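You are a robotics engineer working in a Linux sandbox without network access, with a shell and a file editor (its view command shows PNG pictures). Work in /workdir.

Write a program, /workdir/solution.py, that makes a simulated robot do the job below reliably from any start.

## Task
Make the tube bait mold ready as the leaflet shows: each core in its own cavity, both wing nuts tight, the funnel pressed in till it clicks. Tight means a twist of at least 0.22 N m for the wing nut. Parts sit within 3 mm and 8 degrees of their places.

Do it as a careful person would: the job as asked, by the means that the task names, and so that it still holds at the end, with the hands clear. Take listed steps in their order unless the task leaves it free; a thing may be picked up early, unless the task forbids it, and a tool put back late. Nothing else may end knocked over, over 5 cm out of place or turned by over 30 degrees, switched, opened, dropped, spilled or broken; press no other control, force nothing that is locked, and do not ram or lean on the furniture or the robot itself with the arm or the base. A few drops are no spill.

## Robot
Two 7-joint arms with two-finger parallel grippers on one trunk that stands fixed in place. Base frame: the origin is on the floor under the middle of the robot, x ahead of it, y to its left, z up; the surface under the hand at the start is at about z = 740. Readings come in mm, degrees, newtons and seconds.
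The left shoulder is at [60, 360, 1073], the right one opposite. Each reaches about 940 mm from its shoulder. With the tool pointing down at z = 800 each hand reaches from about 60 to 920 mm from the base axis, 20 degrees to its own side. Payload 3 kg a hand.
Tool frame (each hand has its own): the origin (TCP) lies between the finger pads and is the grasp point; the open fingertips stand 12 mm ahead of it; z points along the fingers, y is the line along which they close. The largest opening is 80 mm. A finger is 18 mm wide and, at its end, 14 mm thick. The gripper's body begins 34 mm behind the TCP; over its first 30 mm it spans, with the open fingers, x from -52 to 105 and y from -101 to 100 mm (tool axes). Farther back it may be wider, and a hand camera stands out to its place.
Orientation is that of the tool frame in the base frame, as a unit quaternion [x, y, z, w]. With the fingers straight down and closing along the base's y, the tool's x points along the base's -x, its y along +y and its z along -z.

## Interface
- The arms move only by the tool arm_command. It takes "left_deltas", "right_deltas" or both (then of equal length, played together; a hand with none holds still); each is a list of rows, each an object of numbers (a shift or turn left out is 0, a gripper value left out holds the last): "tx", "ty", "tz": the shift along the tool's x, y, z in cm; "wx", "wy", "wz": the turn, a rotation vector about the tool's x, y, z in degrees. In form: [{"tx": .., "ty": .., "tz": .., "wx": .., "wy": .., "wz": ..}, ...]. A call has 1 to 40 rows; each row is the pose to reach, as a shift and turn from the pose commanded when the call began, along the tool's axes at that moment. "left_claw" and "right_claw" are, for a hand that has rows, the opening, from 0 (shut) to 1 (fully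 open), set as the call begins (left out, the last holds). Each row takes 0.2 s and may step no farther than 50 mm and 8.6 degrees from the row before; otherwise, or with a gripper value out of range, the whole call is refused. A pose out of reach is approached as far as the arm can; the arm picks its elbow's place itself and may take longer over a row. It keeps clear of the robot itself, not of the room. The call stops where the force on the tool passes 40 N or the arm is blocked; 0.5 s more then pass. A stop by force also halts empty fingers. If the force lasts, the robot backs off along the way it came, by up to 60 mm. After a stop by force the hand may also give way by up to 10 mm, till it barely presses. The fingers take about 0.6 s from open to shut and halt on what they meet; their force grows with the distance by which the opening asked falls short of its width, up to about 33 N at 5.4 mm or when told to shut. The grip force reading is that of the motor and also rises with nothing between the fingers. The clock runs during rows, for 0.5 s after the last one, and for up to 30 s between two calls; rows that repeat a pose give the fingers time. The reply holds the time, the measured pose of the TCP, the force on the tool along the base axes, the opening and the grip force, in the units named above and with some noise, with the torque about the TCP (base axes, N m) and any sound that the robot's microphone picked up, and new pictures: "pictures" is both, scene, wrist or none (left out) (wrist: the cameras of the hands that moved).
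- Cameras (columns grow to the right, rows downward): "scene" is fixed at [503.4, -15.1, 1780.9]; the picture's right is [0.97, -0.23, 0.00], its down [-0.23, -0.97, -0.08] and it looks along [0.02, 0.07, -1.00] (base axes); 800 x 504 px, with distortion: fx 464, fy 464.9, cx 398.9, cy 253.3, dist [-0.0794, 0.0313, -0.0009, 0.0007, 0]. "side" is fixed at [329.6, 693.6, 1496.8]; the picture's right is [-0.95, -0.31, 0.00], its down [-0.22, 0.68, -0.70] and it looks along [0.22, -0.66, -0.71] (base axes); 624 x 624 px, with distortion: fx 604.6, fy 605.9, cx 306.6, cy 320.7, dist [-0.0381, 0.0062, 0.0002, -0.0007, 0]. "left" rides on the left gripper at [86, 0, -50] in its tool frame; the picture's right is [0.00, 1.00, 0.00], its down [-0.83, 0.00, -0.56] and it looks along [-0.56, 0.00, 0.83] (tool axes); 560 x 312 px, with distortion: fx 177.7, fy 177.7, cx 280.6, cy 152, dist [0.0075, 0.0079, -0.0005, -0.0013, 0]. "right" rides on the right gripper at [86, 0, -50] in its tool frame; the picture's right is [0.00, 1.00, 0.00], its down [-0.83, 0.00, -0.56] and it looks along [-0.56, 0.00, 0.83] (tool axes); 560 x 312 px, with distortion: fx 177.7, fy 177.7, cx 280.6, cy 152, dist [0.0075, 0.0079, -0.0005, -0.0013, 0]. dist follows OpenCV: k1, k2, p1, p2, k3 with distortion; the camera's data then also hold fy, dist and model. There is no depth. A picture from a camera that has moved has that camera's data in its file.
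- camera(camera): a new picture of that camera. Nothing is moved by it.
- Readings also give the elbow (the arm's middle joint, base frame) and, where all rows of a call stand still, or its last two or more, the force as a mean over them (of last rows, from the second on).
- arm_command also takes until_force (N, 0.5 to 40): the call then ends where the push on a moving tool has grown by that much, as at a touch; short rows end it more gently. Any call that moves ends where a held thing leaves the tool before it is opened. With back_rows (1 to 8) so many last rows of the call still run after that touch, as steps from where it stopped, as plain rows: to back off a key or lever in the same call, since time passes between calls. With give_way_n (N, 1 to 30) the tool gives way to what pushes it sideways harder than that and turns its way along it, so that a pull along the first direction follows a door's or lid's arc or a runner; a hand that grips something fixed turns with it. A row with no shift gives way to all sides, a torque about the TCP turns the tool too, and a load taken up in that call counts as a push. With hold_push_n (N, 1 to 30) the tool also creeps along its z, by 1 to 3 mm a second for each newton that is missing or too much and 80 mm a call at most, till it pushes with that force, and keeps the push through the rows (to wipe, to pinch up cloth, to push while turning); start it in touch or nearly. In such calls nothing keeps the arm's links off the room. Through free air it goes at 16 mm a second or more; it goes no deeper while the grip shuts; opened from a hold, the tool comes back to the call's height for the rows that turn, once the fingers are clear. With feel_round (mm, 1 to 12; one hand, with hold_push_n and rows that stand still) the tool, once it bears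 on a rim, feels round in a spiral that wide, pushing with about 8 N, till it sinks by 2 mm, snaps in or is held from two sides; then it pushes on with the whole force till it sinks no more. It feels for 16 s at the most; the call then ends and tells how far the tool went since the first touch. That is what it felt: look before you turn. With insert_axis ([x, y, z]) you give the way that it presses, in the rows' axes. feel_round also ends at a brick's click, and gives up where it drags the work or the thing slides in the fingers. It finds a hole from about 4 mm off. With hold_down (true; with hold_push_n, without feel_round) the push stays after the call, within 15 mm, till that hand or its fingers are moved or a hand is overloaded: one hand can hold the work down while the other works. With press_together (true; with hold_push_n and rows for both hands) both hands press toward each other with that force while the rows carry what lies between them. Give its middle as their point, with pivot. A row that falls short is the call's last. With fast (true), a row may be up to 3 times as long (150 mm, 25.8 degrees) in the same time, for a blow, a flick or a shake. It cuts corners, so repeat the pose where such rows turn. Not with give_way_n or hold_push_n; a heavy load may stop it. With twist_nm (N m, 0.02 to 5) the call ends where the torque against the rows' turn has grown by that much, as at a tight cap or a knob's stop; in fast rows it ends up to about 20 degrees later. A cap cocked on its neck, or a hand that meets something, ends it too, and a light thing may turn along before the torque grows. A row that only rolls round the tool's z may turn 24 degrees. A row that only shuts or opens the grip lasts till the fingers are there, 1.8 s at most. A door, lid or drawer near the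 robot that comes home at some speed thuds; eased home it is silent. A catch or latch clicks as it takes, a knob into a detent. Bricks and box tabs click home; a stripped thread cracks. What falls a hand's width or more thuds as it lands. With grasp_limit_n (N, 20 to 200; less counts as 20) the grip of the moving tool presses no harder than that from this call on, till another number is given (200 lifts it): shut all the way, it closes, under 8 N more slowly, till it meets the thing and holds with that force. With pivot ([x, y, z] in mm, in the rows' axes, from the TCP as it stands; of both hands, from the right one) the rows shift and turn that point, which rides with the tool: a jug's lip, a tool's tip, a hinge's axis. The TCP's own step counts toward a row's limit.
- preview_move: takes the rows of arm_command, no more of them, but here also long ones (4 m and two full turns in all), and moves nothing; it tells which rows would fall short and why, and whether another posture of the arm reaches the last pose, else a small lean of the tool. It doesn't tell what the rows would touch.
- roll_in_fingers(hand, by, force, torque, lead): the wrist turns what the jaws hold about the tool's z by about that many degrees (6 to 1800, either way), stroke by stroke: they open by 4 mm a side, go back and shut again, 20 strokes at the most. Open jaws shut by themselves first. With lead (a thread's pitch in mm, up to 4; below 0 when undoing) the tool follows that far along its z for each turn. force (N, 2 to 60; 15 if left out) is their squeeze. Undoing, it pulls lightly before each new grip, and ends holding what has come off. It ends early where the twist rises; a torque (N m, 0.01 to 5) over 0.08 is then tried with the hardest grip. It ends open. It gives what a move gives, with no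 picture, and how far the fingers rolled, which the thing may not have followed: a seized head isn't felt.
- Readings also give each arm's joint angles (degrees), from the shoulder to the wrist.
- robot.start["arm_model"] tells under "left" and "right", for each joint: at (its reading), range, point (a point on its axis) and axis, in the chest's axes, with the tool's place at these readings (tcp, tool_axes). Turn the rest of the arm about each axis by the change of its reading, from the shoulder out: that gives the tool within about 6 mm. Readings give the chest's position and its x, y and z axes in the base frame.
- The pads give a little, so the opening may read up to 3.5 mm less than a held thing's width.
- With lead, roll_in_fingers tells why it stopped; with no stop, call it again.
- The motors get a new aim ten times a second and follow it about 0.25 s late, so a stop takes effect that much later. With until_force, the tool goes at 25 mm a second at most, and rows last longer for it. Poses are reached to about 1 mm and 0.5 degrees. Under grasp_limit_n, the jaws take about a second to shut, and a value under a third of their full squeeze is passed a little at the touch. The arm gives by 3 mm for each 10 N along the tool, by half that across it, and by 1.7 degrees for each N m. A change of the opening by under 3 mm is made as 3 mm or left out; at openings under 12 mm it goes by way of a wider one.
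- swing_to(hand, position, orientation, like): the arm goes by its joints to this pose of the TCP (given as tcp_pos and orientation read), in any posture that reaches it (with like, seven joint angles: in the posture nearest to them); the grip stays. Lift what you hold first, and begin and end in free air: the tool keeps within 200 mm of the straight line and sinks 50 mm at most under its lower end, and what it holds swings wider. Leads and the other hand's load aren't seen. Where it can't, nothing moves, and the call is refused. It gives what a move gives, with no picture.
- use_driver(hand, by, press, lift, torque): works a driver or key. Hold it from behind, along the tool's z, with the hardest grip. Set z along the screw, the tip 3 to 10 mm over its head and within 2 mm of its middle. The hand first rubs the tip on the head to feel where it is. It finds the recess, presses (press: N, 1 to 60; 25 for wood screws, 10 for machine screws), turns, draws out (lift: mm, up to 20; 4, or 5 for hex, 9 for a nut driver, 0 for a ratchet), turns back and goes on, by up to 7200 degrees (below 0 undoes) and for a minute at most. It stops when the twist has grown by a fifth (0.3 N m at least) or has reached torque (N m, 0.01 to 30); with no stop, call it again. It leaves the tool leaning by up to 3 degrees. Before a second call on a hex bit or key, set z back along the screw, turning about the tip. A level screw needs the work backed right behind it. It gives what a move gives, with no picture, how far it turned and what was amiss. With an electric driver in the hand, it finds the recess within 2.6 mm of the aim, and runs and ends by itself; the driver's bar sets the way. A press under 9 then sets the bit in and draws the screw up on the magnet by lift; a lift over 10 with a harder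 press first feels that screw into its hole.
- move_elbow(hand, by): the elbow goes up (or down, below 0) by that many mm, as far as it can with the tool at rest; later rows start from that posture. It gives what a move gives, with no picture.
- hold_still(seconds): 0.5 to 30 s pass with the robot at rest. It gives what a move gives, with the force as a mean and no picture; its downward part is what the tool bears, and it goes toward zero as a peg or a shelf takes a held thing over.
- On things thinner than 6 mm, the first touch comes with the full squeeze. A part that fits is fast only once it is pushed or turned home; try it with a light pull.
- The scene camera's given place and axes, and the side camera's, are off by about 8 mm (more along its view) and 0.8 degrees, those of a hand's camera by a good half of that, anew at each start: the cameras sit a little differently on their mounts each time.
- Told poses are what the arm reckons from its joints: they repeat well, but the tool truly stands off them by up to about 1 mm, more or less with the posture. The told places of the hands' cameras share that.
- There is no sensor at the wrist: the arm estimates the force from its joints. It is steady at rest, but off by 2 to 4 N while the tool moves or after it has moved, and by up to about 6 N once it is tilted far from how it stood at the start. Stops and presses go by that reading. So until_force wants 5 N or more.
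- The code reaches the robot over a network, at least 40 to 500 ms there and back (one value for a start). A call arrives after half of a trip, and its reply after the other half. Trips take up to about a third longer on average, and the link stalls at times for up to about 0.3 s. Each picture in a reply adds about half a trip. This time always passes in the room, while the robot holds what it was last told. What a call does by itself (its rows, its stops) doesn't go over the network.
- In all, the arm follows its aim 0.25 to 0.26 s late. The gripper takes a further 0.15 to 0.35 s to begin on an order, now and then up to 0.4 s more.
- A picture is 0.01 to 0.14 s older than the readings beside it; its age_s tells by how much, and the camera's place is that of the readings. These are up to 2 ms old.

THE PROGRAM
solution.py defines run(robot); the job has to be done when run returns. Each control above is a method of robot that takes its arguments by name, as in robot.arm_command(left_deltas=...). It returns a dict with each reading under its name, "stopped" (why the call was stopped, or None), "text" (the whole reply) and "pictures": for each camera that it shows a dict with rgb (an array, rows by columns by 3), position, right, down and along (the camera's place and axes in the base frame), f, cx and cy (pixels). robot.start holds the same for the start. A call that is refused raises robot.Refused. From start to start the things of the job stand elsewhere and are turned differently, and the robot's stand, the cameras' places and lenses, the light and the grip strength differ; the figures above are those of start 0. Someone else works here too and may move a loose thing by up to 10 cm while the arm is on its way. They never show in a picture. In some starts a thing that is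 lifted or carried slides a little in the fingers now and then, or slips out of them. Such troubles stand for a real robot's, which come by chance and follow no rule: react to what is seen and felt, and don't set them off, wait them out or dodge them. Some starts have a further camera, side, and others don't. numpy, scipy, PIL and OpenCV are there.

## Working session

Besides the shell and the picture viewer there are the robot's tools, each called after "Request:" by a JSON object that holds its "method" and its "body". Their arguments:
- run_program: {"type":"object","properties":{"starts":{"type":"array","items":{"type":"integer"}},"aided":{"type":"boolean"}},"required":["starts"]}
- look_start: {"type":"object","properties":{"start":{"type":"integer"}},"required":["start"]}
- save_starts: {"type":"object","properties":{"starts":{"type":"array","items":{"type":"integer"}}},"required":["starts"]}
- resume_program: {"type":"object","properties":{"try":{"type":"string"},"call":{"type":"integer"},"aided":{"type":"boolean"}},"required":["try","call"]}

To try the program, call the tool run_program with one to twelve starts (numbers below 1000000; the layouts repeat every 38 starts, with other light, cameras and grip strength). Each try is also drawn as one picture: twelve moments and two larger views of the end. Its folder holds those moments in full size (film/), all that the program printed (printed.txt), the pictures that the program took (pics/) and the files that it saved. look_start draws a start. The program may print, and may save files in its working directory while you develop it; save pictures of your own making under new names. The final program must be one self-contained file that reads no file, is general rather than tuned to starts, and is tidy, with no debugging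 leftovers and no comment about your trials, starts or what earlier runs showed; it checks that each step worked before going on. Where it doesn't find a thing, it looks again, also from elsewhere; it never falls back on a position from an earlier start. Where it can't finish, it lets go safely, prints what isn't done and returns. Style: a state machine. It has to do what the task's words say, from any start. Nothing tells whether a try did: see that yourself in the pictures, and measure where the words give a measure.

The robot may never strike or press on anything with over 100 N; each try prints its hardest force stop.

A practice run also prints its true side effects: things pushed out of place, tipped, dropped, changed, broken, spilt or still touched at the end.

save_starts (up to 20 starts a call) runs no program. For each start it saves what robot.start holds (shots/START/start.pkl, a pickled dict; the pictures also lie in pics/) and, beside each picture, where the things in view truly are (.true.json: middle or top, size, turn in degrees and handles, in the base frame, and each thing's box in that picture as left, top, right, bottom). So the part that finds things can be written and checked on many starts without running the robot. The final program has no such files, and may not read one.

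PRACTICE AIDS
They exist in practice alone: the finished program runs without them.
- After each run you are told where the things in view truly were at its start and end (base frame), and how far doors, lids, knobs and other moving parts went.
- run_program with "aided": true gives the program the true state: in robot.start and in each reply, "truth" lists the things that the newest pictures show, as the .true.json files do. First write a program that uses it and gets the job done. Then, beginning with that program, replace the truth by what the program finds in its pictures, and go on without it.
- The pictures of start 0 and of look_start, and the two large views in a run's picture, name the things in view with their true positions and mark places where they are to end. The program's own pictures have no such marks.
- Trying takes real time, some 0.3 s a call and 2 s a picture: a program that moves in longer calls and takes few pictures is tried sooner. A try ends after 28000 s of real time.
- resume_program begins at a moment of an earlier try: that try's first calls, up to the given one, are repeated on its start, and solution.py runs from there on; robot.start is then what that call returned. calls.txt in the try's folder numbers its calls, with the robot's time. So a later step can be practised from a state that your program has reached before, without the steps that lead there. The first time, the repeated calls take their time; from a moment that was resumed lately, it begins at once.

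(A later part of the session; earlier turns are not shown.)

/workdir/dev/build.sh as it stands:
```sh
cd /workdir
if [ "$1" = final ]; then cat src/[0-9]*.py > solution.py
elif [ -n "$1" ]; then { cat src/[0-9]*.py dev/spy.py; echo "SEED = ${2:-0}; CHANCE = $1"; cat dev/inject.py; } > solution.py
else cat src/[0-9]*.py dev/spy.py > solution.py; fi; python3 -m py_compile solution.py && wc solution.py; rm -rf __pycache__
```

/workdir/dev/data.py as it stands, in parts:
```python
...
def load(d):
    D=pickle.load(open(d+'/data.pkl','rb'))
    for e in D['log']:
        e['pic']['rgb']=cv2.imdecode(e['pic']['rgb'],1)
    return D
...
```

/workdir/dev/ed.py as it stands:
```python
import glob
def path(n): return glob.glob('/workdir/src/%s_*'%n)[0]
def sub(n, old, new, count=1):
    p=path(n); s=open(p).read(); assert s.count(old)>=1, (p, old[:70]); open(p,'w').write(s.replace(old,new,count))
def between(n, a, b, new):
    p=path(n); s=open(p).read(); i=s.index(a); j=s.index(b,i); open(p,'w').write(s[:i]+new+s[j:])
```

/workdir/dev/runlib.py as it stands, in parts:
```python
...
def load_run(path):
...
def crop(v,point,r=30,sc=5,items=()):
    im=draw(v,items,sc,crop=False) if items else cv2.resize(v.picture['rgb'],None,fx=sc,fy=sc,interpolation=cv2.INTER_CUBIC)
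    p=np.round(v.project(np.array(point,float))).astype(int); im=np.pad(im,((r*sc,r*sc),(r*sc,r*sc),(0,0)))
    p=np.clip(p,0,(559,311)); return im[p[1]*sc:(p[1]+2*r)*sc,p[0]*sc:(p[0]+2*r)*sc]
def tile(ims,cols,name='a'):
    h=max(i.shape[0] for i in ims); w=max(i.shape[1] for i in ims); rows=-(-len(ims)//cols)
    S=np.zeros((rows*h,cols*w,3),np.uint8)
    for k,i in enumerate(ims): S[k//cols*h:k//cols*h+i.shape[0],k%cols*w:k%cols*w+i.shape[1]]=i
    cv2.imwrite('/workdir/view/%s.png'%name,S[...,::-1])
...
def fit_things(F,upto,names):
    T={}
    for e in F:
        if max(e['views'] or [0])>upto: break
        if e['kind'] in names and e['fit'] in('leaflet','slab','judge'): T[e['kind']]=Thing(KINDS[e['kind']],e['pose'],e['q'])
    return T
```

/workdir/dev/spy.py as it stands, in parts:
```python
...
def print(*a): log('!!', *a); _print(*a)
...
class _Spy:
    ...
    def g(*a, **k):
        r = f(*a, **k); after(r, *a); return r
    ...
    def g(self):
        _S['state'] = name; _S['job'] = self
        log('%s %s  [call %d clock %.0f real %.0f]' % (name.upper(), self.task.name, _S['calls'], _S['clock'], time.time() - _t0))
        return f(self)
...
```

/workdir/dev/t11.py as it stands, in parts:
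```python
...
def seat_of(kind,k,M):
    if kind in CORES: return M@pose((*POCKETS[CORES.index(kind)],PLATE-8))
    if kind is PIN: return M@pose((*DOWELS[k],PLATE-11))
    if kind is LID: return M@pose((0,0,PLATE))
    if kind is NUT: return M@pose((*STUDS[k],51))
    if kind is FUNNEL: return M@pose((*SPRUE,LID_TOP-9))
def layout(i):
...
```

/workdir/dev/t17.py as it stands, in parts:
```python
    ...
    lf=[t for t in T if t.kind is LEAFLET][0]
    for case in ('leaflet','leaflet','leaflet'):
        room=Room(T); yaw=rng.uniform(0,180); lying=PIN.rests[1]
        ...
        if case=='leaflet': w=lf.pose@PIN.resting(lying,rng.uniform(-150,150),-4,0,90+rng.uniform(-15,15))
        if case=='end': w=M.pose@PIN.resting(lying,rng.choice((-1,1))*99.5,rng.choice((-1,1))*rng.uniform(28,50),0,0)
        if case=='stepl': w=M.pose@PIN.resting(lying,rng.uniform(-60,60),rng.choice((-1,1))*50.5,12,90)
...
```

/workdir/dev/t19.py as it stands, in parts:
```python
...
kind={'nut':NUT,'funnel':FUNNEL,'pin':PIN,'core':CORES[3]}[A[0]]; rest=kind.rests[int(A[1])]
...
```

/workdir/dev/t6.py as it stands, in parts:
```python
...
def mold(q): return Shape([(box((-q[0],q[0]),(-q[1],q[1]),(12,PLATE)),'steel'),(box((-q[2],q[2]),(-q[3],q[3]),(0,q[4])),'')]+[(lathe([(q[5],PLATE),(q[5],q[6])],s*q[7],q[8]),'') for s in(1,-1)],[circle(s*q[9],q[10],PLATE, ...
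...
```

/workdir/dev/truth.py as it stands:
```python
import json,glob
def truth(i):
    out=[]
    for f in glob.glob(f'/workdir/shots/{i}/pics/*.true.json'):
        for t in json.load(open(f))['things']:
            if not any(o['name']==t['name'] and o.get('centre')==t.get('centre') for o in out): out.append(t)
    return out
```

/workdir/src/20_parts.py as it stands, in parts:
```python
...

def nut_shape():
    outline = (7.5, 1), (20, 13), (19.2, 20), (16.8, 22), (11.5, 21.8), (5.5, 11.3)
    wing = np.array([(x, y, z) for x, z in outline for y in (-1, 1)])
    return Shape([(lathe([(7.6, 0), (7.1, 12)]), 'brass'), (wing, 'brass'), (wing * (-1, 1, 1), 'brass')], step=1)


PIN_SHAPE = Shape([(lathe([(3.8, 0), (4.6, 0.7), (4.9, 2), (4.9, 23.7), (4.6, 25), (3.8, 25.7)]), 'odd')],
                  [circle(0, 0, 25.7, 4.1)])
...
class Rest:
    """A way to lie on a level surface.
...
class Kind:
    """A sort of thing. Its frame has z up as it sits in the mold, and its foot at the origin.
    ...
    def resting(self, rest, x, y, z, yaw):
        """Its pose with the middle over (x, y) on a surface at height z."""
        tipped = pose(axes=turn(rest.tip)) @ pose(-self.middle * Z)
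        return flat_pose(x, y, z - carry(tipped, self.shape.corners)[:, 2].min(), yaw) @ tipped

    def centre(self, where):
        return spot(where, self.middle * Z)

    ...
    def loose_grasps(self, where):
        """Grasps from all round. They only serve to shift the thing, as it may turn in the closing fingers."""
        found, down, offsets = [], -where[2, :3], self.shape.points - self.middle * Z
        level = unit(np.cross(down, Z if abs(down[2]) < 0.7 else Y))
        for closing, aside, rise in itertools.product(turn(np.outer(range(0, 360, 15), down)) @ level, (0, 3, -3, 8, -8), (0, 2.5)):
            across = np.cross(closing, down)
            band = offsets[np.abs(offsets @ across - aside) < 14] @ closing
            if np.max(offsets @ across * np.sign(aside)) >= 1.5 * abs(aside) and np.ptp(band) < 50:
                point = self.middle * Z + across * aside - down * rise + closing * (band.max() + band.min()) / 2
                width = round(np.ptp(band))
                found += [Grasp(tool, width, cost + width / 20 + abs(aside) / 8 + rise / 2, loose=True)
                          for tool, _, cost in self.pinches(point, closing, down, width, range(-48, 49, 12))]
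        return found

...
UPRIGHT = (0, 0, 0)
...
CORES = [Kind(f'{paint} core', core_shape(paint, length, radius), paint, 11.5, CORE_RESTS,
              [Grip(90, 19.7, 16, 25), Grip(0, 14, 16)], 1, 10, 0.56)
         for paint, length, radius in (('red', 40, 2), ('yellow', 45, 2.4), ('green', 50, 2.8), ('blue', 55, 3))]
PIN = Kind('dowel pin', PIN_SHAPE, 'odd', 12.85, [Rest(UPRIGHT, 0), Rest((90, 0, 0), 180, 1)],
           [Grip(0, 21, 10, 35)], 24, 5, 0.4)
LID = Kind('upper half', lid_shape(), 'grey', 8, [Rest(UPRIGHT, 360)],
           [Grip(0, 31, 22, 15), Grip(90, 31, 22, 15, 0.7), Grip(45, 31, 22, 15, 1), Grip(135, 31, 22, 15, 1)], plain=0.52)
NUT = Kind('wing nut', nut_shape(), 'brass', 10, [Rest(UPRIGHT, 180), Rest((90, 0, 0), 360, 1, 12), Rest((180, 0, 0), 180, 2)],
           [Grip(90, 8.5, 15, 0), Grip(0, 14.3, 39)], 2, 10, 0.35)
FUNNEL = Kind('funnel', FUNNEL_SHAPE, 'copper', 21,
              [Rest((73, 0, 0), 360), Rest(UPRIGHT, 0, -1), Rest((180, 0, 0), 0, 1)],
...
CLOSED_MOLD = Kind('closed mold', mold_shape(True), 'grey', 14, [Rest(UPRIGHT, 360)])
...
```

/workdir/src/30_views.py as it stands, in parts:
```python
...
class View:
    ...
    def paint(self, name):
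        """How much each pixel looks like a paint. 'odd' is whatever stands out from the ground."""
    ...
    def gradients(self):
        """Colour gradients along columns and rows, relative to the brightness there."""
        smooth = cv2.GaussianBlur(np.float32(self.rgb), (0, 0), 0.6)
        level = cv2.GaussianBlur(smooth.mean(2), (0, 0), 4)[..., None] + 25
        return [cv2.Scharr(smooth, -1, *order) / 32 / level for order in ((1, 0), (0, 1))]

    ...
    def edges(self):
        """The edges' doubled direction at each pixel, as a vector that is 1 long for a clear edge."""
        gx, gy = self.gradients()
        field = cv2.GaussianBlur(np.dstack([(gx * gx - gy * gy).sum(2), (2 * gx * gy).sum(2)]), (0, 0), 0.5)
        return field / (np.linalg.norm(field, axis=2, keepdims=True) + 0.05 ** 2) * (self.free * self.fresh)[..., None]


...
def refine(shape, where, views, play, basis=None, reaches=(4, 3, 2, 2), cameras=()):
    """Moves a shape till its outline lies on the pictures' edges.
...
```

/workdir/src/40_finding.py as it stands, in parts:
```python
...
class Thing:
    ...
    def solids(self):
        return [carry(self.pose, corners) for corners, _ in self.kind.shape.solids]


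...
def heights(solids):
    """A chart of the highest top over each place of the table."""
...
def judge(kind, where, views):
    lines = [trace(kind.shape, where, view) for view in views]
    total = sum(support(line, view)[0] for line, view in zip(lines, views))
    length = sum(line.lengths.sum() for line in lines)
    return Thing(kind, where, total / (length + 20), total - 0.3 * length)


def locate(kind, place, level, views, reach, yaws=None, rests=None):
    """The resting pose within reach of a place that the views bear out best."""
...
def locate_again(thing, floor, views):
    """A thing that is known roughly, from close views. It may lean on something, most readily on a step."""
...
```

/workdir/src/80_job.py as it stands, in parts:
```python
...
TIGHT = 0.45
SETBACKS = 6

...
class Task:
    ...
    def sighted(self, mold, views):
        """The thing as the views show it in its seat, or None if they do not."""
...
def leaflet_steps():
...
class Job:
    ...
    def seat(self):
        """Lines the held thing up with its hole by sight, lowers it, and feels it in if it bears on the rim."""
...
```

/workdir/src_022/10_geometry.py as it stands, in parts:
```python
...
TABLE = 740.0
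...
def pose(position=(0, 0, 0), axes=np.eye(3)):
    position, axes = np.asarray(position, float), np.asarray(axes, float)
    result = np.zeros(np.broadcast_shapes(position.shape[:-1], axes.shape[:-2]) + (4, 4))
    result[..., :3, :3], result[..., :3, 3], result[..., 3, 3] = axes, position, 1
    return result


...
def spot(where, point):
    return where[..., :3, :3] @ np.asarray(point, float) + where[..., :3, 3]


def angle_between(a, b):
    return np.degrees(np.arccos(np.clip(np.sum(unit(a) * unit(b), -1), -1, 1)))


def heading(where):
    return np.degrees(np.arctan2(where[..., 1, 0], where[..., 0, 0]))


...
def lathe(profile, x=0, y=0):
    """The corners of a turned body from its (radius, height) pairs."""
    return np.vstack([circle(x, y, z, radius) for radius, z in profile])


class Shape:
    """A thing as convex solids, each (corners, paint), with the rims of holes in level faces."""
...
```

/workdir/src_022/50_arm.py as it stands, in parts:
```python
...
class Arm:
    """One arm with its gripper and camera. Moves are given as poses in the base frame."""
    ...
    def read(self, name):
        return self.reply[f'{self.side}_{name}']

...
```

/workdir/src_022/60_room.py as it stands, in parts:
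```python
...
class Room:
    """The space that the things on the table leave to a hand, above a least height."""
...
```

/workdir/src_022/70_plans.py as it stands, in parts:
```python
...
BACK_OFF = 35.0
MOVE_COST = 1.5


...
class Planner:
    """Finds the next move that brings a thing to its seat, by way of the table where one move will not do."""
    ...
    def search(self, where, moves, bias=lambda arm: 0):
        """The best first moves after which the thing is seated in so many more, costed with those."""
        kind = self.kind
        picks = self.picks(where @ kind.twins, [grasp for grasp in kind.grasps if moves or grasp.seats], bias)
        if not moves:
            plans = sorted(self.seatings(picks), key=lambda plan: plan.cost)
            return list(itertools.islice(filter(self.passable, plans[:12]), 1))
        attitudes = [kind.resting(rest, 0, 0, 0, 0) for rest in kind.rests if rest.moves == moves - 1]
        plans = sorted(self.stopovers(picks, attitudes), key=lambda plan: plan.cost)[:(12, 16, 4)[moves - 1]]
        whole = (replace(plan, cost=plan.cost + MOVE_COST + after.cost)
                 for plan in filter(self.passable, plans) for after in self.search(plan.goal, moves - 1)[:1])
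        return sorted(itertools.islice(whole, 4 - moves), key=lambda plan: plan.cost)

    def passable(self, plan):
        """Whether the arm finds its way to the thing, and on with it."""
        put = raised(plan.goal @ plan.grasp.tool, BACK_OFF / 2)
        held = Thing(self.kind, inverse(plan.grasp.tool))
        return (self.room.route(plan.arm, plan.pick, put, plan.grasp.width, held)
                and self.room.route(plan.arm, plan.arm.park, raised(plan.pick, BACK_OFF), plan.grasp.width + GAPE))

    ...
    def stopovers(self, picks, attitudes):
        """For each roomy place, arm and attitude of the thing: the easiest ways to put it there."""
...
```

```bash
cd /workdir && cat > /tmp/d.py <<'E'
import sys; __name__='x'
exec(open('/workdir/dev/t11.py').read())
i=24; kind=NUT
s=pickle.load(open(f'shots/{i}/start.pkl','rb')); robot=types.SimpleNamespace(start=s)
arms=[Arm(robot,h) for h in('left','right')]
T,M,area=layout(i); T=[t for t in T if t.kind not in CORES+[PIN,LID]]; M.kind=CLOSED_MOLD; rng=np.random.default_rng(i)
room=Room(T); w=kind.resting(kind.rests[2],520,-180,TABLE,-90)
P=Planner(kind,arms,room,area,seat_of(kind,0,M.pose),rng)
picks=P.picks(w@kind.twins,kind.grasps,lambda a:0)
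L=lambda g: round(float(angle_between(g.tool[:3,2],-Z)))
print(len(kind.grasps),sorted({L(g) for g in kind.grasps if g.width==39}))
print(len(picks),sorted({(L(p.grasp),p.grasp.width) for p in picks}))
st=list(P.stopovers(picks,[kind.resting(kind.rests[1],0,0,0,0)])); print(len(st),[(round(p.cost,1),L(p.grasp),p.grasp.width) for p in st])
for p in sorted(st,key=lambda p:p.cost)[:6]: print(bool(P.passable(p)),len(P.search(p.goal,1)))
E
python3 /tmp/d.py
```

```text
1152 [0, 5, 10, 15, 20, 25, 30, 35, 40, 45, 50, 55, 60, 65, 70, 75, 80, 85, 90, 95, 100, 105, 110, 115, 120, 125, 130, 135, 140, 145, 150, 155, 160, 165, 170, 175, 180]
369 [(130, 15), (135, 15), (135, 39), (140, 15), (140, 39), (145, 15), (145, 39), (150, 15), (150, 39), (155, 15), (155, 39), (160, 15), (160, 39), (165, 15), (165, 39), (170, 15), (170, 39), (175, 15), (175, 39), (180, 15), (180, 39)]
0 []
```

```bash
cd /workdir && cat > /tmp/e2.py <<'E'
exec(open('/workdir/dev/ed.py').read())
sub(20,"""NUT = Kind('wing nut', nut_shape(), 'brass', 10, [Rest(UPRIGHT, 180), Rest((90, 0, 0), 360, 1, 12), Rest((180, 0, 0), 180, 2)],
""","""NUT = Kind('wing nut', nut_shape(), 'brass', 10,
           [Rest(UPRIGHT, 180), Rest((90, 0, 0), 360, 1, 12), Rest((121, 0, 0), 360, 2), Rest((180, 0, 0), 180, 2)],
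""")
sub(70,"""        attitudes = [kind.resting(rest, 0, 0, 0, 0) for rest in kind.rests if rest.moves == moves - 1]
""","""        attitudes = [kind.resting(rest, 0, 0, LET_FALL * (moves > 1), 0) for rest in kind.rests if rest.moves == moves - 1]
""")
sub(70,"MOVE_COST = 1.5\n","LET_FALL = 5.0\nMOVE_COST = 1.5\n")
sub(20,"(0, 3, -3, 8, -8), (0, 2.5))","(0, 3, -3, 8, -8), (0, 2.5, 4))")
E
python3 /tmp/e2.py; sed -i "s/for case in ('leaflet','leaflet','leaflet'):/for case in ('end','end','end','end'):/; s/rng.uniform(28,50),0,0)/rng.uniform(25,42),0,0)/" dev/t17.py
(python3 dev/t19.py nut 3 24 1 > /tmp/a.txt 2>&1; python3 dev/t17.py 22 18 3 >> /tmp/a.txt 2>&1) & python3 dev/t19.py nut 2 3 7 > /tmp/b.txt 2>&1; wait; cat /tmp/a.txt /tmp/b.txt
```

```text
24 l9.1[w39 0>0]l7.6r4.2l0.0 l10.3[w15 15>15]l9.5r8.3l3.7l0.1 l8.4[w39 50>40]r3.9l0.0 38s
18 end:r9.7Ll6.9l4.7l0.1(5) end:l9.8Ll7.3l4.8l0.1(5) end:l9.6Ll7.5l4.5r0.0(0) end:l9.8Ll7.0l4.8r0.1(5) 97s
3 end:l9.4Lr5.9r0.1(10) end:r9.4Lr5.8r0.1(5) end:r9.5Lr6.3r0.0(0) end:l9.7Lr6.2l3.9r0.3(15) 37s
3 r6.8[w39 1>30]l4.1r0.1 l4.2L[w32 12>12]r6.4l3.9r0.6 r7.6[w39 1>30]r3.7l0.2 29s
7 l6.4[w39 1>30]r3.9l0.5 r6.4[w39 1>30]l4.0r0.2 r6.6[w39 1>30]r4.0r0.6 24s
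```

```bash
cd /workdir && cat > dev/t20.py <<'E'
import sys; A=sys.argv[1:]; sys.argv=sys.argv[:1]
exec(open('/workdir/dev/t16.py').read())
# t20.py RUNGLOB...: the nuts' close fits, anew
for run in sorted(r for a in A for r in glob.glob('/workdir/runs/'+a)):
    V,F=load_run(run); out=[]
    for e in F:
        if e['fit']!='again' or e['kind']!='wing nut' or e['q']<.4: continue
        views=[V[n] for n in e['views']]; U=[u for v in views for u in v.truth if u['name']=='wing nut']
        u=min(U,key=lambda u:math.dist(u['centre'],NUT.centre(e['pose']))) if U else dict(tilt=-1)
        T=fit_things(F,views[0].n,('lower half','rack')); fl=heights(T['lower half'].solids[:2]+[T['rack'].solids[0]])
        t=locate_again(Thing(NUT,e['pose']),fl,views); out.append('%d/%.0f/%.0f:%.2f'%(u['tilt'],angle_between(e['pose'][:3,2],Z),angle_between(t.pose[:3,2],Z),t.quality))
    print(run[-11:],' '.join(out),flush=True)
E
(python3 dev/t20.py '020_start*' > /tmp/a.txt 2>&1 &  python3 dev/t20.py '022_start*' '021_start*' > /tmp/b.txt 2>&1; wait); cat /tmp/a.txt /tmp/b.txt
```

```text
/020_start1 90/90/90:0.77 90/90/90:1.01 0/0/0:0.71 90/90/90:0.97 0/0/0:0.69
/020_start2 90/90/90:1.00 90/90/90:0.95 0/0/10:0.84 90/90/90:1.00 0/0/0:0.73
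/020_start3 90/90/90:0.99 0/0/0:0.68 90/90/90:0.91 90/90/90:0.97 0/0/0:0.74
/020_start4 90/90/90:0.85 0/0/0:0.68 90/90/90:0.86 90/90/90:0.79 0/0/9:0.82 0/0/0:0.67
/020_start5 90/90/90:0.77 0/0/0:0.70 90/90/90:0.84 0/0/0:0.70
/020_start6 90/90/90:0.97 90/89/90:0.89 0/0/10:0.88 90/90/90:0.87 0/0/9:0.91
/020_start7 90/90/90:0.98 90/88/88:1.03 0/0/8:0.84 90/90/90:1.07 0/0/0:0.72
/020_start8 90/90/90:0.86 0/0/0:0.71 90/90/90:0.81 0/0/11:0.83
021_start10 
021_start11 90/90/90:0.83 0/0/0:0.73 90/90/90:0.81 0/0/0:0.67 120/90/121:0.89 120/90/121:0.83 0/0/8:0.81
021_start12 
021_start13 
021_start14 
021_start15 
021_start16 
021_start17 
/021_start9 
022_start18 
022_start19 
022_start21 90/90/90:0.85 0/13/0:0.71 0/0/0:0.65 120/106/121:0.98 120/118/121:0.89 90/90/90:1.00 0/0/0:0.73 0/0/0:0.72 0/0/0:0.71 0/0/0:0.70
022_start22 
022_start23 90/90/90:0.87 0/0/0:0.75 90/91/91:0.87 90/91/91:0.99 0/0/0:0.70
022_start24 90/90/90:0.99 90/90/90:1.04 0/0/0:0.75 90/91/91:0.90 90/88/90:1.05 120/105/120:1.03 120/90/121:0.89 0/0/0:0.69 180/179/180:0.78 180/180/180:0.79 180/178/180:0.86 -1/177/180:0.86 180/178/180:0.75 180/179/180:0.84 180/179/180:0.82 180/180/180:0.77 180/165/180:0.73 -1/171/180:0.73 -1/179/180:0.90 180/180/180:0.86 180/180/180:0.88 180/179/180:0.82 180/178/180:0.71 180/177/180:0.78 180/179/180:0.85 180/179/180:0.77
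022_start25 90/90/90:0.82 0/0/19:0.74 90/90/90:0.89 90/90/90:0.82 0/6/0:0.68 0/0/0:0.70 90/90/90:0.88 0/0/0:0.63 90/90/90:0.92 90/89/89:0.95 0/0/0:0.79
022_start26 
```

```bash
cd /workdir && cat > /tmp/d.py <<'E'
exec(open('/workdir/dev/runlib.py').read())
ims=[]
for run,idx in (('020_start6',2),('020_start8',3),('022_start25',1)):
    V,F=load_run('/workdir/runs/'+run); e=[e for e in F if e['fit']=='again' and e['kind']=='wing nut' and e['q']>.4][idx]
    views=[V[n] for n in e['views']][:2]; r=locate(NUT,NUT.centre(e['pose']),TABLE,views,11); t=locate_again(Thing(NUT,e['pose']),heights([]),views)
    print(r.quality,r.centre,heading(r.pose),t.quality,t.centre,heading(t.pose),t.pose[:3,2])
    for v in views:
        ims+=[crop(v,r.centre,34,5,[(NUT.shape,x.pose)]) for x in (r,t)]
tile(ims,4)
E
python3 /tmp/d.py
```

```text
0.7144391234361657 [449.73 229.82 750.01] 105.52514944702568 0.8769176876945833 [450.16 229.89 749.88] 106.5558627725079 [0.17 0.06 0.98]
0.5966031489794942 [ 499.79 -229.78  750.01] 117.71255167649497 0.8284736084040911 [ 499.39 -230.04  752.2 ] 120.57760405183515 [0.17 0.08 0.98]
0.5931272518016383 [ 498.71 -220.37  750.  ] 119.5366053909027 0.7433093284251429 [ 498.19 -220.66  749.8 ] 121.2624543006026 [0.29 0.14 0.95]
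```

View /workdir/view/a.png

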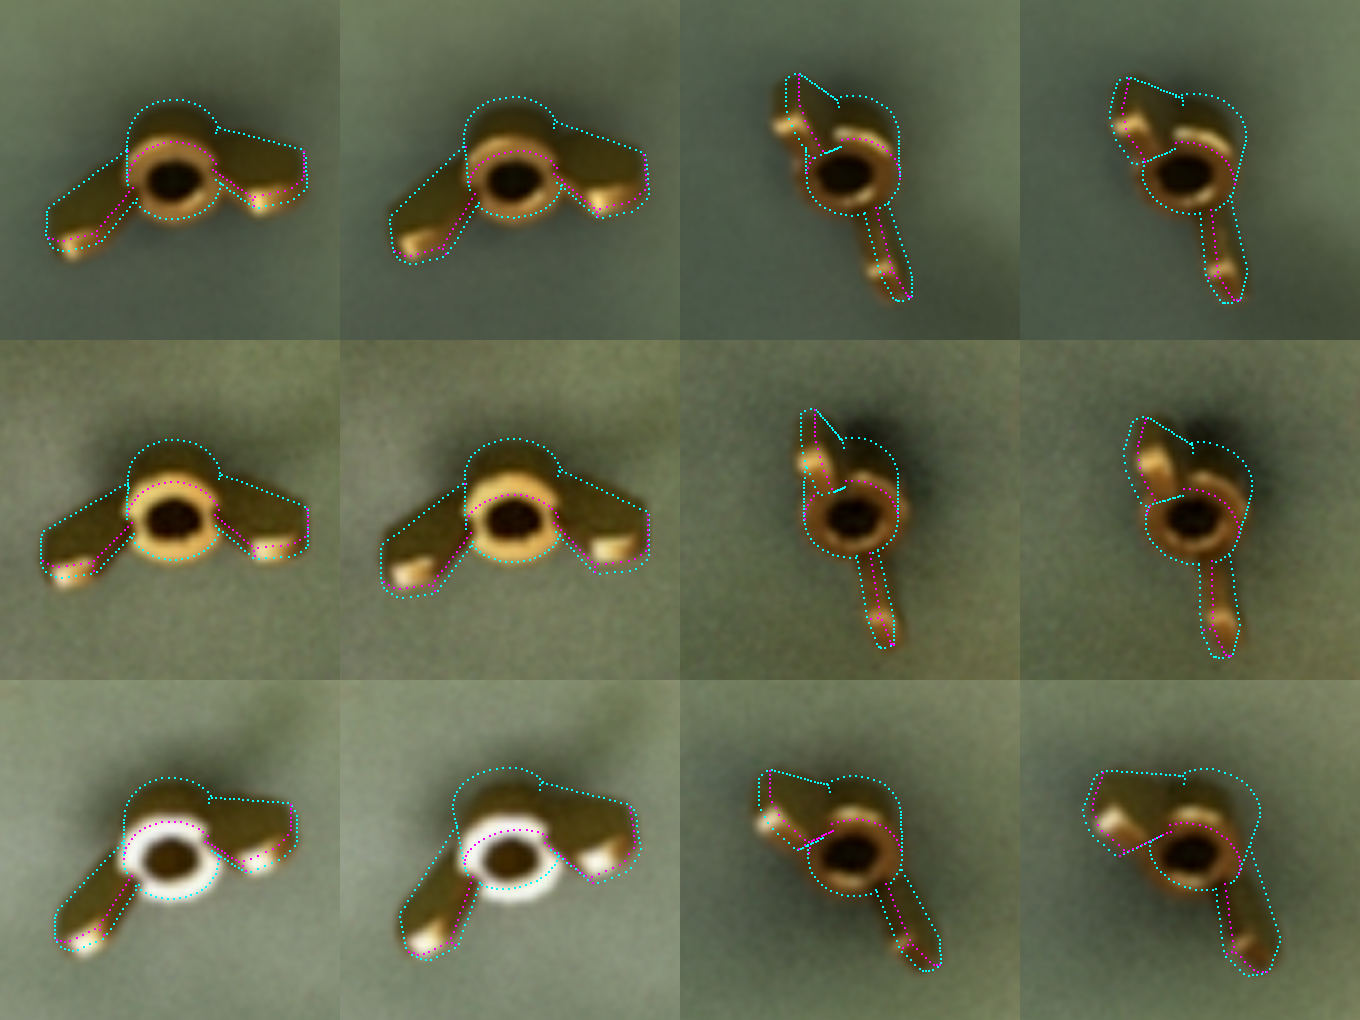

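```bash
cd /workdir && cat > dev/t21.py <<'E'
exec(open('/workdir/dev/runlib.py').read())
# fit the nut's dimensions
D=[]
for run in ('020_start1','020_start2','020_start4','020_start6','020_start8','022_start25','022_start21','022_start24'):
    V,F=load_run('/workdir/runs/'+run); n=0
    for e in F:
        if e['fit']=='again' and e['kind']=='wing nut' and e['q']>.4 and n<(5 if '24' not in run else 9):
            views=[V[k] for k in e['views']][:2]; t=locate(NUT,NUT.centre(e['pose']),TABLE,views,11)
            if t.quality<.55: continue
            for v in views:
                E_,G,P=v.edges(),v.gradients(),v.paint('brass'); v.edges=lambda E_=E_:E_; v.gradients=lambda G=G:G; v.paint=lambda n,P=P:P
            D.append((t.pose,views,round(float(angle_between(t.pose[:3,2],Z))))); n+=1
print(len(D),[d[2] for d in D])
def shape(p):
    t,t2,r0,r1,h,x1,z1,x2,z2,x3,z3,x4,z4,z0=p
    outline=(7.5,z0,t),(x1,z1,t),(x2,z2,t),(x3,z3,t2),(x4,z4,t2),(5.5,11.3,t2)
    wing=np.array([(x,y*w,z) for x,z,w in outline for y in(-1,1)])
    return Shape([(lathe([(r0,0),(r1,h)]),'brass'),(wing,'brass'),(wing*(-1,1,1),'brass')],step=1)
def score(p,show=False):
    k=replace(NUT,shape=shape(p)); Q={}
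    for w,views,tilt in D:
        w=refine(k.shape,w,views,(1,1,.7,.1,.1,3),pose(k.centre(w)),(2,)); Q.setdefault(tilt,[]).append(judge(k,w,views).quality)
    if show: print({a:round(np.mean(b),3) for a,b in Q.items()},np.round(p,1),flush=True)
    return np.mean(Q[0])+np.mean(Q[90])+.3*np.mean([q for a,b in Q.items() if a not in(0,90) for q in b])
p=np.array([1,1,7.6,7.1,12,20,13,19.2,20,16.8,22,11.5,21.8,1.]); best=score(p,True)
for step in(.5,.3):
    for i in range(len(p)):
        for s in(step,-step):
            moved=False
            while True:
                q=p.copy(); q[i]+=s
                if i==0 and step==.5: q[1]=q[0]
                c=score(q)
                if c<=best+.002: break
                p,best,moved=q,c,True
            if moved: break
    score(p,True)
E
timeout 560 python3 dev/t21.py
```

```text
43 [90, 90, 0, 90, 0, 90, 90, 0, 90, 0, 90, 0, 90, 90, 0, 90, 90, 0, 90, 0, 90, 0, 90, 0, 90, 0, 90, 90, 0, 90, 0, 0, 121, 121, 90, 90, 0, 90, 90, 121, 121, 0, 180]
{90: np.float64(0.903), 0: np.float64(0.681), 121: np.float64(0.926), 180: np.float64(0.783)} [ 1.   1.   7.6  7.1 12.  20.  13.  19.2 20.  16.8 22.  11.5 21.8  1. ]
{90: np.float64(0.986), 0: np.float64(0.977), 121: np.float64(0.997), 180: np.float64(0.915)} [ 2.   2.5  8.1  8.1 12.  20.  12.  19.2 20.  16.8 22.  11.  21.8  0.5]
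{90: np.float64(0.987), 0: np.float64(0.983), 121: np.float64(1.002), 180: np.float64(0.939)} [ 2.   2.2  8.1  8.1 12.  20.  12.  19.2 20.  16.8 22.  11.  21.8  0.5]
```

```bash
cd /workdir && cat > /tmp/e3.py <<'E'
exec(open('/workdir/dev/ed.py').read())
between(20,'def nut_shape','PIN_SHAPE','''def nut_shape():
    outline = (7.5, 0.5), (20, 12), (19.2, 20), (16.8, 22), (11, 21.8), (5.5, 11.3)
    wing = np.array([(x, y, z) for x, z in outline for y in (-2.1, 2.1)])
    return Shape([(lathe([(7.9, 0), (7.9, 12)]), 'brass'), (wing, 'brass'), (wing * (-1, 1, 1), 'brass')], step=1)


''')
sub(20,'Rest((121, 0, 0), 360, 2)','Rest((120, 0, 0), 360, 2)')
E
python3 /tmp/e3.py; cat > dev/t22.py <<'E'
import sys; A=sys.argv[1:]; sys.argv=sys.argv[:1]
exec(open('/workdir/dev/t16.py').read())
# t22.py RUNGLOB...: seated nuts sighted anew, and the empty stud beside
for run in sorted(r for a in A for r in glob.glob('/workdir/runs/'+a)):
    V,F=load_run(run); out=[]; tasks={t.name:t for t in leaflet_steps()}; _j=judge
    for e in F:
        if not e['fit'].startswith('sighted') or e['kind']!='wing nut': continue
        views=[V[n] for n in e['views']]; mold=[f['pose'] for f in F if f['fit']=='judge' and f['kind']=='lower half' and V[f['views'][0]].camera is views[0].camera][-1]
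        t=min((t for t in tasks.values() if t.kind is NUT),key=lambda t:math.dist(spot(mold,t.seat[:3,3]),e['pose'][:3,3]))
        def q(t):
            global judge
            L=[]; judge=lambda *a:L.append(_j(*a)) or L[-1]; r=t.sighted(mold,views); judge=_j; return r,L[-1]
        r,l=q(t); s='%s%.2f>%.2f%s z%.0f'%('' if 'yes' in e['fit'] else 'N',e['q'],l.quality,'' if r else 'N',(l.pose-mold@t.seat)[2,3])
        if e['task'].startswith('first'): r,l=q(tasks['second wing nut']); s+='(%.2f%s)'%(l.quality,'!' if r else '')
        out.append(s)
    if out: print(run[-11:],' '.join(out),flush=True)
E
(python3 dev/t20.py '020_start*' '022_start2[45]' > /tmp/a.txt 2>&1 &  python3 dev/t22.py '020_start*' '022_start2*' > /tmp/b.txt 2>&1; wait); cat /tmp/a.txt /tmp/b.txt
```

```text
/020_start1 90/90/90:0.87 90/90/90:1.12 0/0/0:1.06 90/90/90:1.06 0/0/0:0.98
/020_start2 90/90/90:1.10 90/90/90:1.03 0/0/0:1.07 90/90/90:1.12 0/0/0:1.06
/020_start3 90/90/90:1.07 0/0/0:0.97 90/90/90:1.01 90/90/90:1.09 0/0/0:1.03
/020_start4 90/90/90:0.99 0/0/0:0.91 90/90/90:0.98 90/90/90:0.79 0/0/0:0.98 0/0/0:0.96
/020_start5 90/90/90:0.89 0/0/0:1.02 90/90/90:0.95 0/0/0:0.98
/020_start6 90/90/90:1.10 90/89/90:1.03 0/0/0:1.02 90/90/90:0.94 0/0/0:1.06
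/020_start7 90/90/90:1.11 90/88/90:1.06 0/0/0:1.03 90/90/90:1.15 0/0/0:1.06
/020_start8 90/90/90:0.99 0/0/0:1.02 90/90/90:0.93 0/0/0:0.90
022_start24 90/90/90:1.08 90/90/90:1.12 0/0/0:1.06 90/91/90:0.89 90/88/88:1.15 120/105/120:1.11 120/90/120:1.02 0/0/0:0.97 180/179/180:0.93 180/180/180:0.98 180/178/180:1.08 -1/177/180:1.07 180/178/180:1.06 180/179/180:1.06 180/179/180:1.03 180/180/180:1.00 180/165/180:0.98 -1/171/180:0.98 -1/179/180:1.11 180/180/180:1.04 180/180/180:1.08 180/179/180:1.03 180/178/180:0.89 180/177/180:0.98 180/179/180:1.06 180/179/180:0.99
022_start25 90/90/90:0.99 0/0/0:0.82 90/90/90:0.99 90/90/90:0.97 0/6/0:0.90 0/0/0:1.00 90/90/90:1.02 0/0/0:0.89 90/90/89:0.99 90/89/90:1.00 0/0/0:1.07
/020_start1 0.65>0.97 z-0(0.05) 0.58>0.87 z-0(-0.01) 0.81>0.91 z-8(0.12) 0.69>0.94 z-1 0.72>0.94 z-0 0.86>0.95 z-8 1.05>1.10 z-8 0.77>1.07 z-8
/020_start2 0.70>0.86 z-0(0.08) 0.50>0.42 z-4(0.13) 0.80>0.95 z-8(0.02) 0.75>0.90 z0 0.49>0.79 z-0 0.76>0.99 z-8 0.73>0.86 z-8 0.73>0.93 z-8
/020_start3 0.70>0.85 z-0(0.10) 0.64>0.84 z-1(0.12) 0.56>0.86 z-8(0.00) N0.05>0.04N z-3 0.76>0.88 z-0 0.65>0.86 z-0 0.52>0.72 z-8 0.70>0.80 z-9 0.68>0.93 z-9
/020_start4 0.55>0.66 z0(-0.01) 0.76>0.93 z-1(0.18) 0.52>0.57 z-5(0.00) N0.02>0.01N z-6 0.80>0.95 z-0 0.68>0.93 z-0 0.80>0.92 z-8 0.72>1.04 z-8 0.71>0.83 z-8
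/020_start5 0.55>0.70 z-1(0.10) 0.51>0.60 z-1(0.07) 0.78>0.75 z-8(0.07) 0.80>0.84 z-9(0.09) 0.78>0.82 z-1 0.69>0.79 z-1 0.75>0.96 z-8 0.85>0.92 z-8 0.54>0.81 z-8
/020_start6 0.65>0.91 z-1(0.00) 0.60>0.91 z-1(0.00) 0.65>0.92 z-7(0.01) 0.71>0.89 z-1 0.71>0.91 z-1 0.60>0.57 z-7 0.69>0.88 z-8 0.85>0.87 z-8
/020_start7 0.68>0.91 z-1(0.02) 0.64>0.94 z-0(0.05) 0.75>0.78 z-7(0.00) 0.58>0.87 z-0 0.46>0.87 z-1 0.76>0.87 z-0 0.64>0.59 z-1 0.45>0.77 z-3 0.53>0.61 z-7 0.97>1.00 z-8 0.80>1.00 z-8
/020_start8 0.69>0.73 z-1(0.09) 0.74>0.90 z-1(0.11) 0.65>0.68 z-1(0.06) 0.55>0.84 z-8(0.00) 0.51>0.75 z-1 0.54>0.85 z-0 0.52>0.78 z-8 0.86>0.91 z-8 0.56>0.91 z-8
022_start21 0.83>0.82 z-1(0.08) 0.74>0.83 z-0(0.05) 0.61>0.85 z-8(0.07) N0.11>0.05N z-4 N0.09>0.10N z-3 0.77>0.90 z-0 0.69>0.90 z-1 0.73>1.05 z-7 0.88>0.88 z-8 0.59>0.73 z-8
022_start23 0.63>0.82 z-1(0.15) 0.59>0.87 z-1(0.03) 0.65>0.91 z-7(0.00) N0.02>0.01N z-6 0.63>0.77 z-1 0.70>0.84 z-1 0.68>0.76 z-7 0.74>0.77 z-7 0.70>0.80 z-8
022_start24 N-0.02>-0.01N z-4(0.01) N0.13>0.13N z-5(0.04) N0.05>0.09N z-4(0.05) 0.77>0.87 z-1(0.02) 0.65>0.94 z-1(0.13) 0.50>0.45 z-8(0.07) N0.04>-0.00N z-6 N0.01>-0.01N z-4 N0.08>0.06N z-5 N0.08>0.05N z-5 N0.06>-0.01N z-6
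022_start25 N0.03>0.01N z-4(0.01) 0.75>0.54 z-0(0.08) 0.78>0.70 z-0(0.20) 0.63>0.75 z-8(0.12) N0.03>0.02N z-3 N0.05>0.01N z-3 0.54>0.70 z-1 0.58>0.85 z-1 0.70>0.91 z-7 0.83>0.89 z-8 0.52>0.99 z-9
```

```bash
cd /workdir && sed -i 's/^SETBACKS = 6/SETBACKS = 12/' src/80_job.py && sh dev/build.sh
```

```text
 2026 12026 99942 solution.py
```

Request:
{"method": "run_program", "body": {"starts": [27,28,29,30,31,32,33,34], "aided": true}}

```text
start 27: the program ran to its end; ended at 1359 s after 571 calls; force stops 0; side effects: none; picture: runs/023_start27/film.png
truly, at the start (base frame, mm): mold core middle [508.0, 274.0, 751.0], turned -16.0 degrees; mold core middle [618.0, 219.0, 751.0], turned 148.0 degrees; mold core middle [731.0, 275.0, 751.0], turned -127.0 degrees; mold core middle [473.0, 144.0, 751.0], turned -7.0 degrees; dowel pin middle [688.0, -64.0, 753.0], turned 78.0 degrees; dowel pin middle [778.0, 77.0, 753.0], turned -171.0 degrees; upper mold half middle [606.0, -167.0, 763.0], turned 91.0 degrees; wing nut middle [518.0, -58.0, 748.0], turned 110.0 degrees; wing nut middle [545.0, 8.0, 748.0], turned -179.0 degrees; sprue funnel middle [702.0, -294.0, 751.0], turned -163.0 degrees; pin rack middle [765.0, -180.0, 748.0], turned -90.0 degrees
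truly, at the end (base frame, mm): mold core middle [651.0, 122.0, 771.0], turned -90.0 degrees; mold core middle [654.0, 95.0, 771.0], turned -89.0 degrees; mold core middle [656.0, 66.0, 771.0], turned -90.0 degrees; mold core middle [659.0, 38.0, 771.0], turned -90.0 degrees; dowel pin middle [700.0, 12.0, 770.0], turned -29.0 degrees; dowel pin middle [700.0, 148.0, 770.0], turned 83.0 degrees; upper mold half middle [670.0, 80.0, 791.0], turned -90.0 degrees; wing nut middle [664.0, 12.0, 795.0], turned -160.0 degrees; wing nut middle [664.0, 148.0, 795.0], turned -159.0 degrees; sprue funnel middle [704.0, 80.0, 791.0], turned 180.0 degrees
The mold is ready.

start 28: the program ran to its end; ended at 1322 s after 576 calls; force stops 0; side effects: none; picture: runs/023_start28/film.png
truly, at the start (base frame, mm): mold core middle [629.0, 335.0, 751.0], turned -173.0 degrees; mold core middle [712.0, 201.0, 751.0], turned -173.0 degrees; mold core middle [467.0, 130.0, 751.0], turned 129.0 degrees; mold core middle [607.0, 261.0, 751.0], turned 0.0 degrees; dowel pin middle [762.0, -42.0, 753.0], turned 135.0 degrees; dowel pin middle [453.0, -167.0, 753.0], turned -79.0 degrees; upper mold half middle [505.0, -403.0, 763.0], turned 9.0 degrees; wing nut middle [575.0, -142.0, 748.0], turned 101.0 degrees; wing nut middle [586.0, -267.0, 748.0], turned -47.0 degrees; sprue funnel middle [728.0, -374.0, 751.0], turned 14.0 degrees; pin rack middle [715.0, -230.0, 748.0], turned -90.0 degrees
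truly, at the end (base frame, mm): mold core middle [601.0, 72.0, 771.0], turned -90.0 degrees; mold core middle [603.0, 44.0, 771.0], turned -90.0 degrees; mold core middle [606.0, 16.0, 771.0], turned -90.0 degrees; mold core middle [609.0, -12.0, 771.0], turned -90.0 degrees; dowel pin middle [650.0, 98.0, 770.0], turned 165.0 degrees; dowel pin middle [650.0, -37.0, 770.0], turned -82.0 degrees; upper mold half middle [620.0, 30.0, 791.0], turned -90.0 degrees; wing nut middle [614.0, 98.0, 795.0], turned 32.0 degrees; wing nut middle [614.0, -38.0, 795.0], turned -153.0 degrees; sprue funnel middle [654.0, 30.0, 791.0], turned 180.0 degrees
The mold is ready.

start 29: the program ran to its end; ended at 1663 s after 699 calls; force stops 0; side effects: none; picture: runs/023_start29/film.png
truly, at the start (base frame, mm): mold core middle [563.0, 56.0, 751.0], turned 153.0 degrees; mold core middle [572.0, 122.0, 751.0], turned -134.0 degrees; mold core middle [585.0, 374.0, 751.0], turned 138.0 degrees; mold core middle [634.0, 225.0, 751.0], turned -4.0 degrees; dowel pin middle [759.0, -39.0, 753.0], turned -116.0 degrees; dowel pin middle [790.0, 107.0, 753.0], turned -157.0 degrees; upper mold half middle [572.0, -273.0, 763.0], turned -164.0 degrees; wing nut middle [518.0, -73.0, 748.0], turned 51.0 degrees; wing nut middle [616.0, -456.0, 748.0], turned 73.0 degrees; sprue funnel middle [700.0, -323.0, 751.0], turned 107.0 degrees; pin rack middle [765.0, -280.0, 748.0], turned -90.0 degrees
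truly, at the end (base frame, mm): mold core middle [651.0, 22.0, 771.0], turned -91.0 degrees; mold core middle [653.0, -6.0, 771.0], turned -90.0 degrees; mold core middle [656.0, -34.0, 771.0], turned -90.0 degrees; mold core middle [659.0, -62.0, 771.0], turned -90.0 degrees; dowel pin middle [700.0, 48.0, 770.0], turned -101.0 degrees; dowel pin middle [700.0, -88.0, 770.0], turned 172.0 degrees; upper mold half middle [670.0, -20.0, 791.0], turned -90.0 degrees; wing nut middle [664.0, 48.0, 795.0], turned 97.0 degrees; wing nut middle [664.0, -88.0, 795.0], turned -68.0 degrees; sprue funnel middle [704.0, -19.0, 791.0], turned 180.0 degrees
green core: there is no way for the arm
green core: the hand is stuck
green core: the hand is stuck
green core: the hand is stuck
first wing nut: the fingers did not get hold of it as planned
The mold is ready.

start 30: the program ran to its end; ended at 1637 s after 659 calls; force stops 0; side effects: none; picture: runs/023_start30/film.png
truly, at the start (base frame, mm): mold core middle [786.0, 47.0, 751.0], turned -33.0 degrees; mold core middle [549.0, 336.0, 751.0], turned -100.0 degrees; mold core middle [503.0, 270.0, 751.0], turned 144.0 degrees; mold core middle [723.0, 304.0, 751.0], turned -42.0 degrees; dowel pin middle [631.0, 227.0, 753.0], turned 105.0 degrees; dowel pin middle [744.0, 38.0, 753.0], turned 6.0 degrees; upper mold half middle [620.0, -256.0, 763.0], turned -96.0 degrees; wing nut middle [442.0, 218.0, 748.0], turned -160.0 degrees; wing nut middle [437.0, -127.0, 748.0], turned 111.0 degrees; sprue funnel middle [482.0, -273.0, 751.0], turned 160.0 degrees; pin rack middle [715.0, -180.0, 748.0], turned -90.0 degrees
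truly, at the end (base frame, mm): mold core middle [601.0, 122.0, 771.0], turned -91.0 degrees; mold core middle [603.0, 94.0, 771.0], turned -90.0 degrees; mold core middle [606.0, 66.0, 771.0], turned -90.0 degrees; mold core middle [608.0, 38.0, 771.0], turned -90.0 degrees; dowel pin middle [650.0, 148.0, 770.0], turned -179.0 degrees; dowel pin middle [650.0, 12.0, 770.0], turned 155.0 degrees; upper mold half middle [620.0, 81.0, 791.0], turned -90.0 degrees; wing nut middle [614.0, 148.0, 795.0], turned -60.0 degrees; wing nut middle [614.0, 12.0, 795.0], turned -74.0 degrees; sprue funnel middle [654.0, 81.0, 791.0], turned -165.0 degrees
yellow core: it has slipped
first wing nut: it has slipped
The mold is ready.

start 31: the program ran to its end; ended at 1861 s after 770 calls; force stops 0; side effects: none; picture: runs/023_start31/film.png
truly, at the start (base frame, mm): mold core middle [709.0, 4.0, 751.0], turned -115.0 degrees; mold core middle [591.0, 358.0, 751.0], turned 43.0 degrees; mold core middle [600.0, 98.0, 751.0], turned -137.0 degrees; mold core middle [521.0, 175.0, 751.0], turned 57.0 degrees; dowel pin middle [416.0, 45.0, 753.0], turned 152.0 degrees; dowel pin middle [471.0, -289.0, 753.0], turned 118.0 degrees; upper mold half middle [577.0, -244.0, 763.0], turned -66.0 degrees; wing nut middle [437.0, -145.0, 748.0], turned 153.0 degrees; wing nut middle [781.0, -106.0, 748.0], turned 36.0 degrees; sprue funnel middle [692.0, -153.0, 751.0], turned 5.0 degrees; pin rack middle [715.0, -280.0, 748.0], turned -90.0 degrees; mold leaflet middle [937.0, -38.0, 873.0], turned -92.0 degrees
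truly, at the end (base frame, mm): mold core middle [601.0, 22.0, 771.0], turned -91.0 degrees; mold core middle [603.0, -6.0, 771.0], turned -91.0 degrees; mold core middle [606.0, -34.0, 771.0], turned -90.0 degrees; mold core middle [608.0, -62.0, 771.0], turned -91.0 degrees; dowel pin middle [650.0, 48.0, 770.0], turned 161.0 degrees; dowel pin middle [650.0, -88.0, 770.0], turned -1.0 degrees; upper mold half middle [620.0, -21.0, 791.0], turned -90.0 degrees; wing nut middle [614.0, -88.0, 795.0], turned 39.0 degrees; wing nut middle [614.0, 48.0, 795.0], turned -139.0 degrees; sprue funnel middle [654.0, -21.0, 791.0], turned -163.0 degrees
yellow core: it is no longer where it was
first wing nut: it has slipped
first wing nut: it has slipped
The mold is ready.

start 32: the program ran to its end; ended at 2017 s after 770 calls; force stops 0; side effects: none; picture: runs/023_start32/film.png
truly, at the start (base frame, mm): mold core middle [506.0, 39.0, 751.0], turned 38.0 degrees; mold core middle [573.0, 306.0, 751.0], turned -159.0 degrees; mold core middle [758.0, 333.0, 751.0], turned -91.0 degrees; mold core middle [657.0, 359.0, 751.0], turned -109.0 degrees; dowel pin middle [571.0, -222.0, 753.0], turned 42.0 degrees; dowel pin middle [583.0, 71.0, 753.0], turned -49.0 degrees; upper mold half middle [802.0, 89.0, 763.0], turned 99.0 degrees; wing nut middle [555.0, -97.0, 748.0], turned 151.0 degrees; wing nut middle [495.0, -47.0, 748.0], turned -95.0 degrees; sprue funnel middle [450.0, -158.0, 751.0], turned 150.0 degrees; pin rack middle [765.0, -180.0, 748.0], turned -90.0 degrees
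truly, at the end (base frame, mm): mold core middle [651.0, 122.0, 771.0], turned -90.0 degrees; mold core middle [654.0, 94.0, 771.0], turned -91.0 degrees; mold core middle [656.0, 66.0, 771.0], turned -91.0 degrees; mold core middle [658.0, 38.0, 771.0], turned -90.0 degrees; dowel pin middle [700.0, 12.0, 770.0], turned 119.0 degrees; dowel pin middle [700.0, 148.0, 770.0], turned -36.0 degrees; upper mold half middle [670.0, 80.0, 791.0], turned -90.0 degrees; wing nut middle [664.0, 12.0, 795.0], turned 130.0 degrees; wing nut middle [664.0, 148.0, 795.0], turned -58.0 degrees; sprue funnel middle [704.0, 80.0, 791.0], turned 165.0 degrees
second dowel pin: it has slipped
upper half: it is not where it was seen
first wing nut: it has slipped
The mold is ready.

start 33: the program ran to its end; ended at 2182 s after 838 calls; force stops 0; side effects: none; picture: runs/023_start33/film.png
truly, at the start (base frame, mm): mold core middle [522.0, 308.0, 751.0], turned -113.0 degrees; mold core middle [521.0, 414.0, 751.0], turned -8.0 degrees; mold core middle [609.0, 229.0, 751.0], turned -61.0 degrees; mold core middle [465.0, 21.0, 751.0], turned 157.0 degrees; dowel pin middle [679.0, -299.0, 753.0], turned -86.0 degrees; dowel pin middle [468.0, -85.0, 753.0], turned -76.0 degrees; upper mold half middle [563.0, -157.0, 763.0], turned -105.0 degrees; wing nut middle [447.0, 247.0, 748.0], turned 23.0 degrees; wing nut middle [398.0, -20.0, 748.0], turned 83.0 degrees; sprue funnel middle [723.0, -39.0, 751.0], turned 64.0 degrees; pin rack middle [665.0, -180.0, 748.0], turned -90.0 degrees; mold leaflet middle [890.0, 130.0, 873.0], turned -86.0 degrees
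truly, at the end (base frame, mm): mold core middle [551.0, 122.0, 771.0], turned -90.0 degrees; mold core middle [553.0, 94.0, 771.0], turned -90.0 degrees; mold core middle [556.0, 66.0, 771.0], turned -90.0 degrees; mold core middle [558.0, 38.0, 771.0], turned -90.0 degrees; dowel pin middle [600.0, 12.0, 770.0], turned 126.0 degrees; dowel pin middle [600.0, 148.0, 770.0], turned -76.0 degrees; upper mold half middle [571.0, 80.0, 791.0], turned -90.0 degrees; wing nut middle [564.0, 148.0, 795.0], turned 10.0 degrees; wing nut middle [564.0, 12.0, 795.0], turned -179.0 degrees; sprue funnel middle [605.0, 80.0, 791.0], turned 48.0 degrees
yellow core: it is not where it was seen
second wing nut: it has been moved often and is no nearer to its seat
second wing nut: it has been moved often and is no nearer to its seat
The mold is ready.

start 34: the program ran to its end; ended at 1295 s after 560 calls; force stops 0; side effects: none; picture: runs/023_start34/film.png
truly, at the start (base frame, mm): mold core middle [791.0, -207.0, 751.0], turned -163.0 degrees; mold core middle [723.0, 127.0, 751.0], turned 65.0 degrees; mold core middle [610.0, 182.0, 751.0], turned -67.0 degrees; mold core middle [544.0, 130.0, 751.0], turned -8.0 degrees; dowel pin middle [820.0, -50.0, 753.0], turned 29.0 degrees; dowel pin middle [529.0, -402.0, 753.0], turned 172.0 degrees; upper mold half middle [642.0, -278.0, 763.0], turned -70.0 degrees; wing nut middle [644.0, -36.0, 748.0], turned -72.0 degrees; wing nut middle [526.0, -344.0, 748.0], turned 117.0 degrees; sprue funnel middle [541.0, -222.0, 751.0], turned -76.0 degrees; pin rack middle [815.0, -330.0, 748.0], turned -90.0 degrees
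truly, at the end (base frame, mm): mold core middle [701.0, -28.0, 771.0], turned -89.0 degrees; mold core middle [704.0, -56.0, 771.0], turned -90.0 degrees; mold core middle [706.0, -84.0, 771.0], turned -90.0 degrees; mold core middle [709.0, -112.0, 771.0], turned -90.0 degrees; dowel pin middle [750.0, -2.0, 770.0], turned 44.0 degrees; dowel pin middle [750.0, -138.0, 770.0], turned -104.0 degrees; upper mold half middle [720.0, -70.0, 791.0], turned -90.0 degrees; wing nut middle [714.0, -2.0, 795.0], turned -170.0 degrees; wing nut middle [714.0, -138.0, 795.0], turned 2.0 degrees; sprue funnel middle [754.0, -70.0, 791.0], turned 162.0 degrees
The mold is ready.
```

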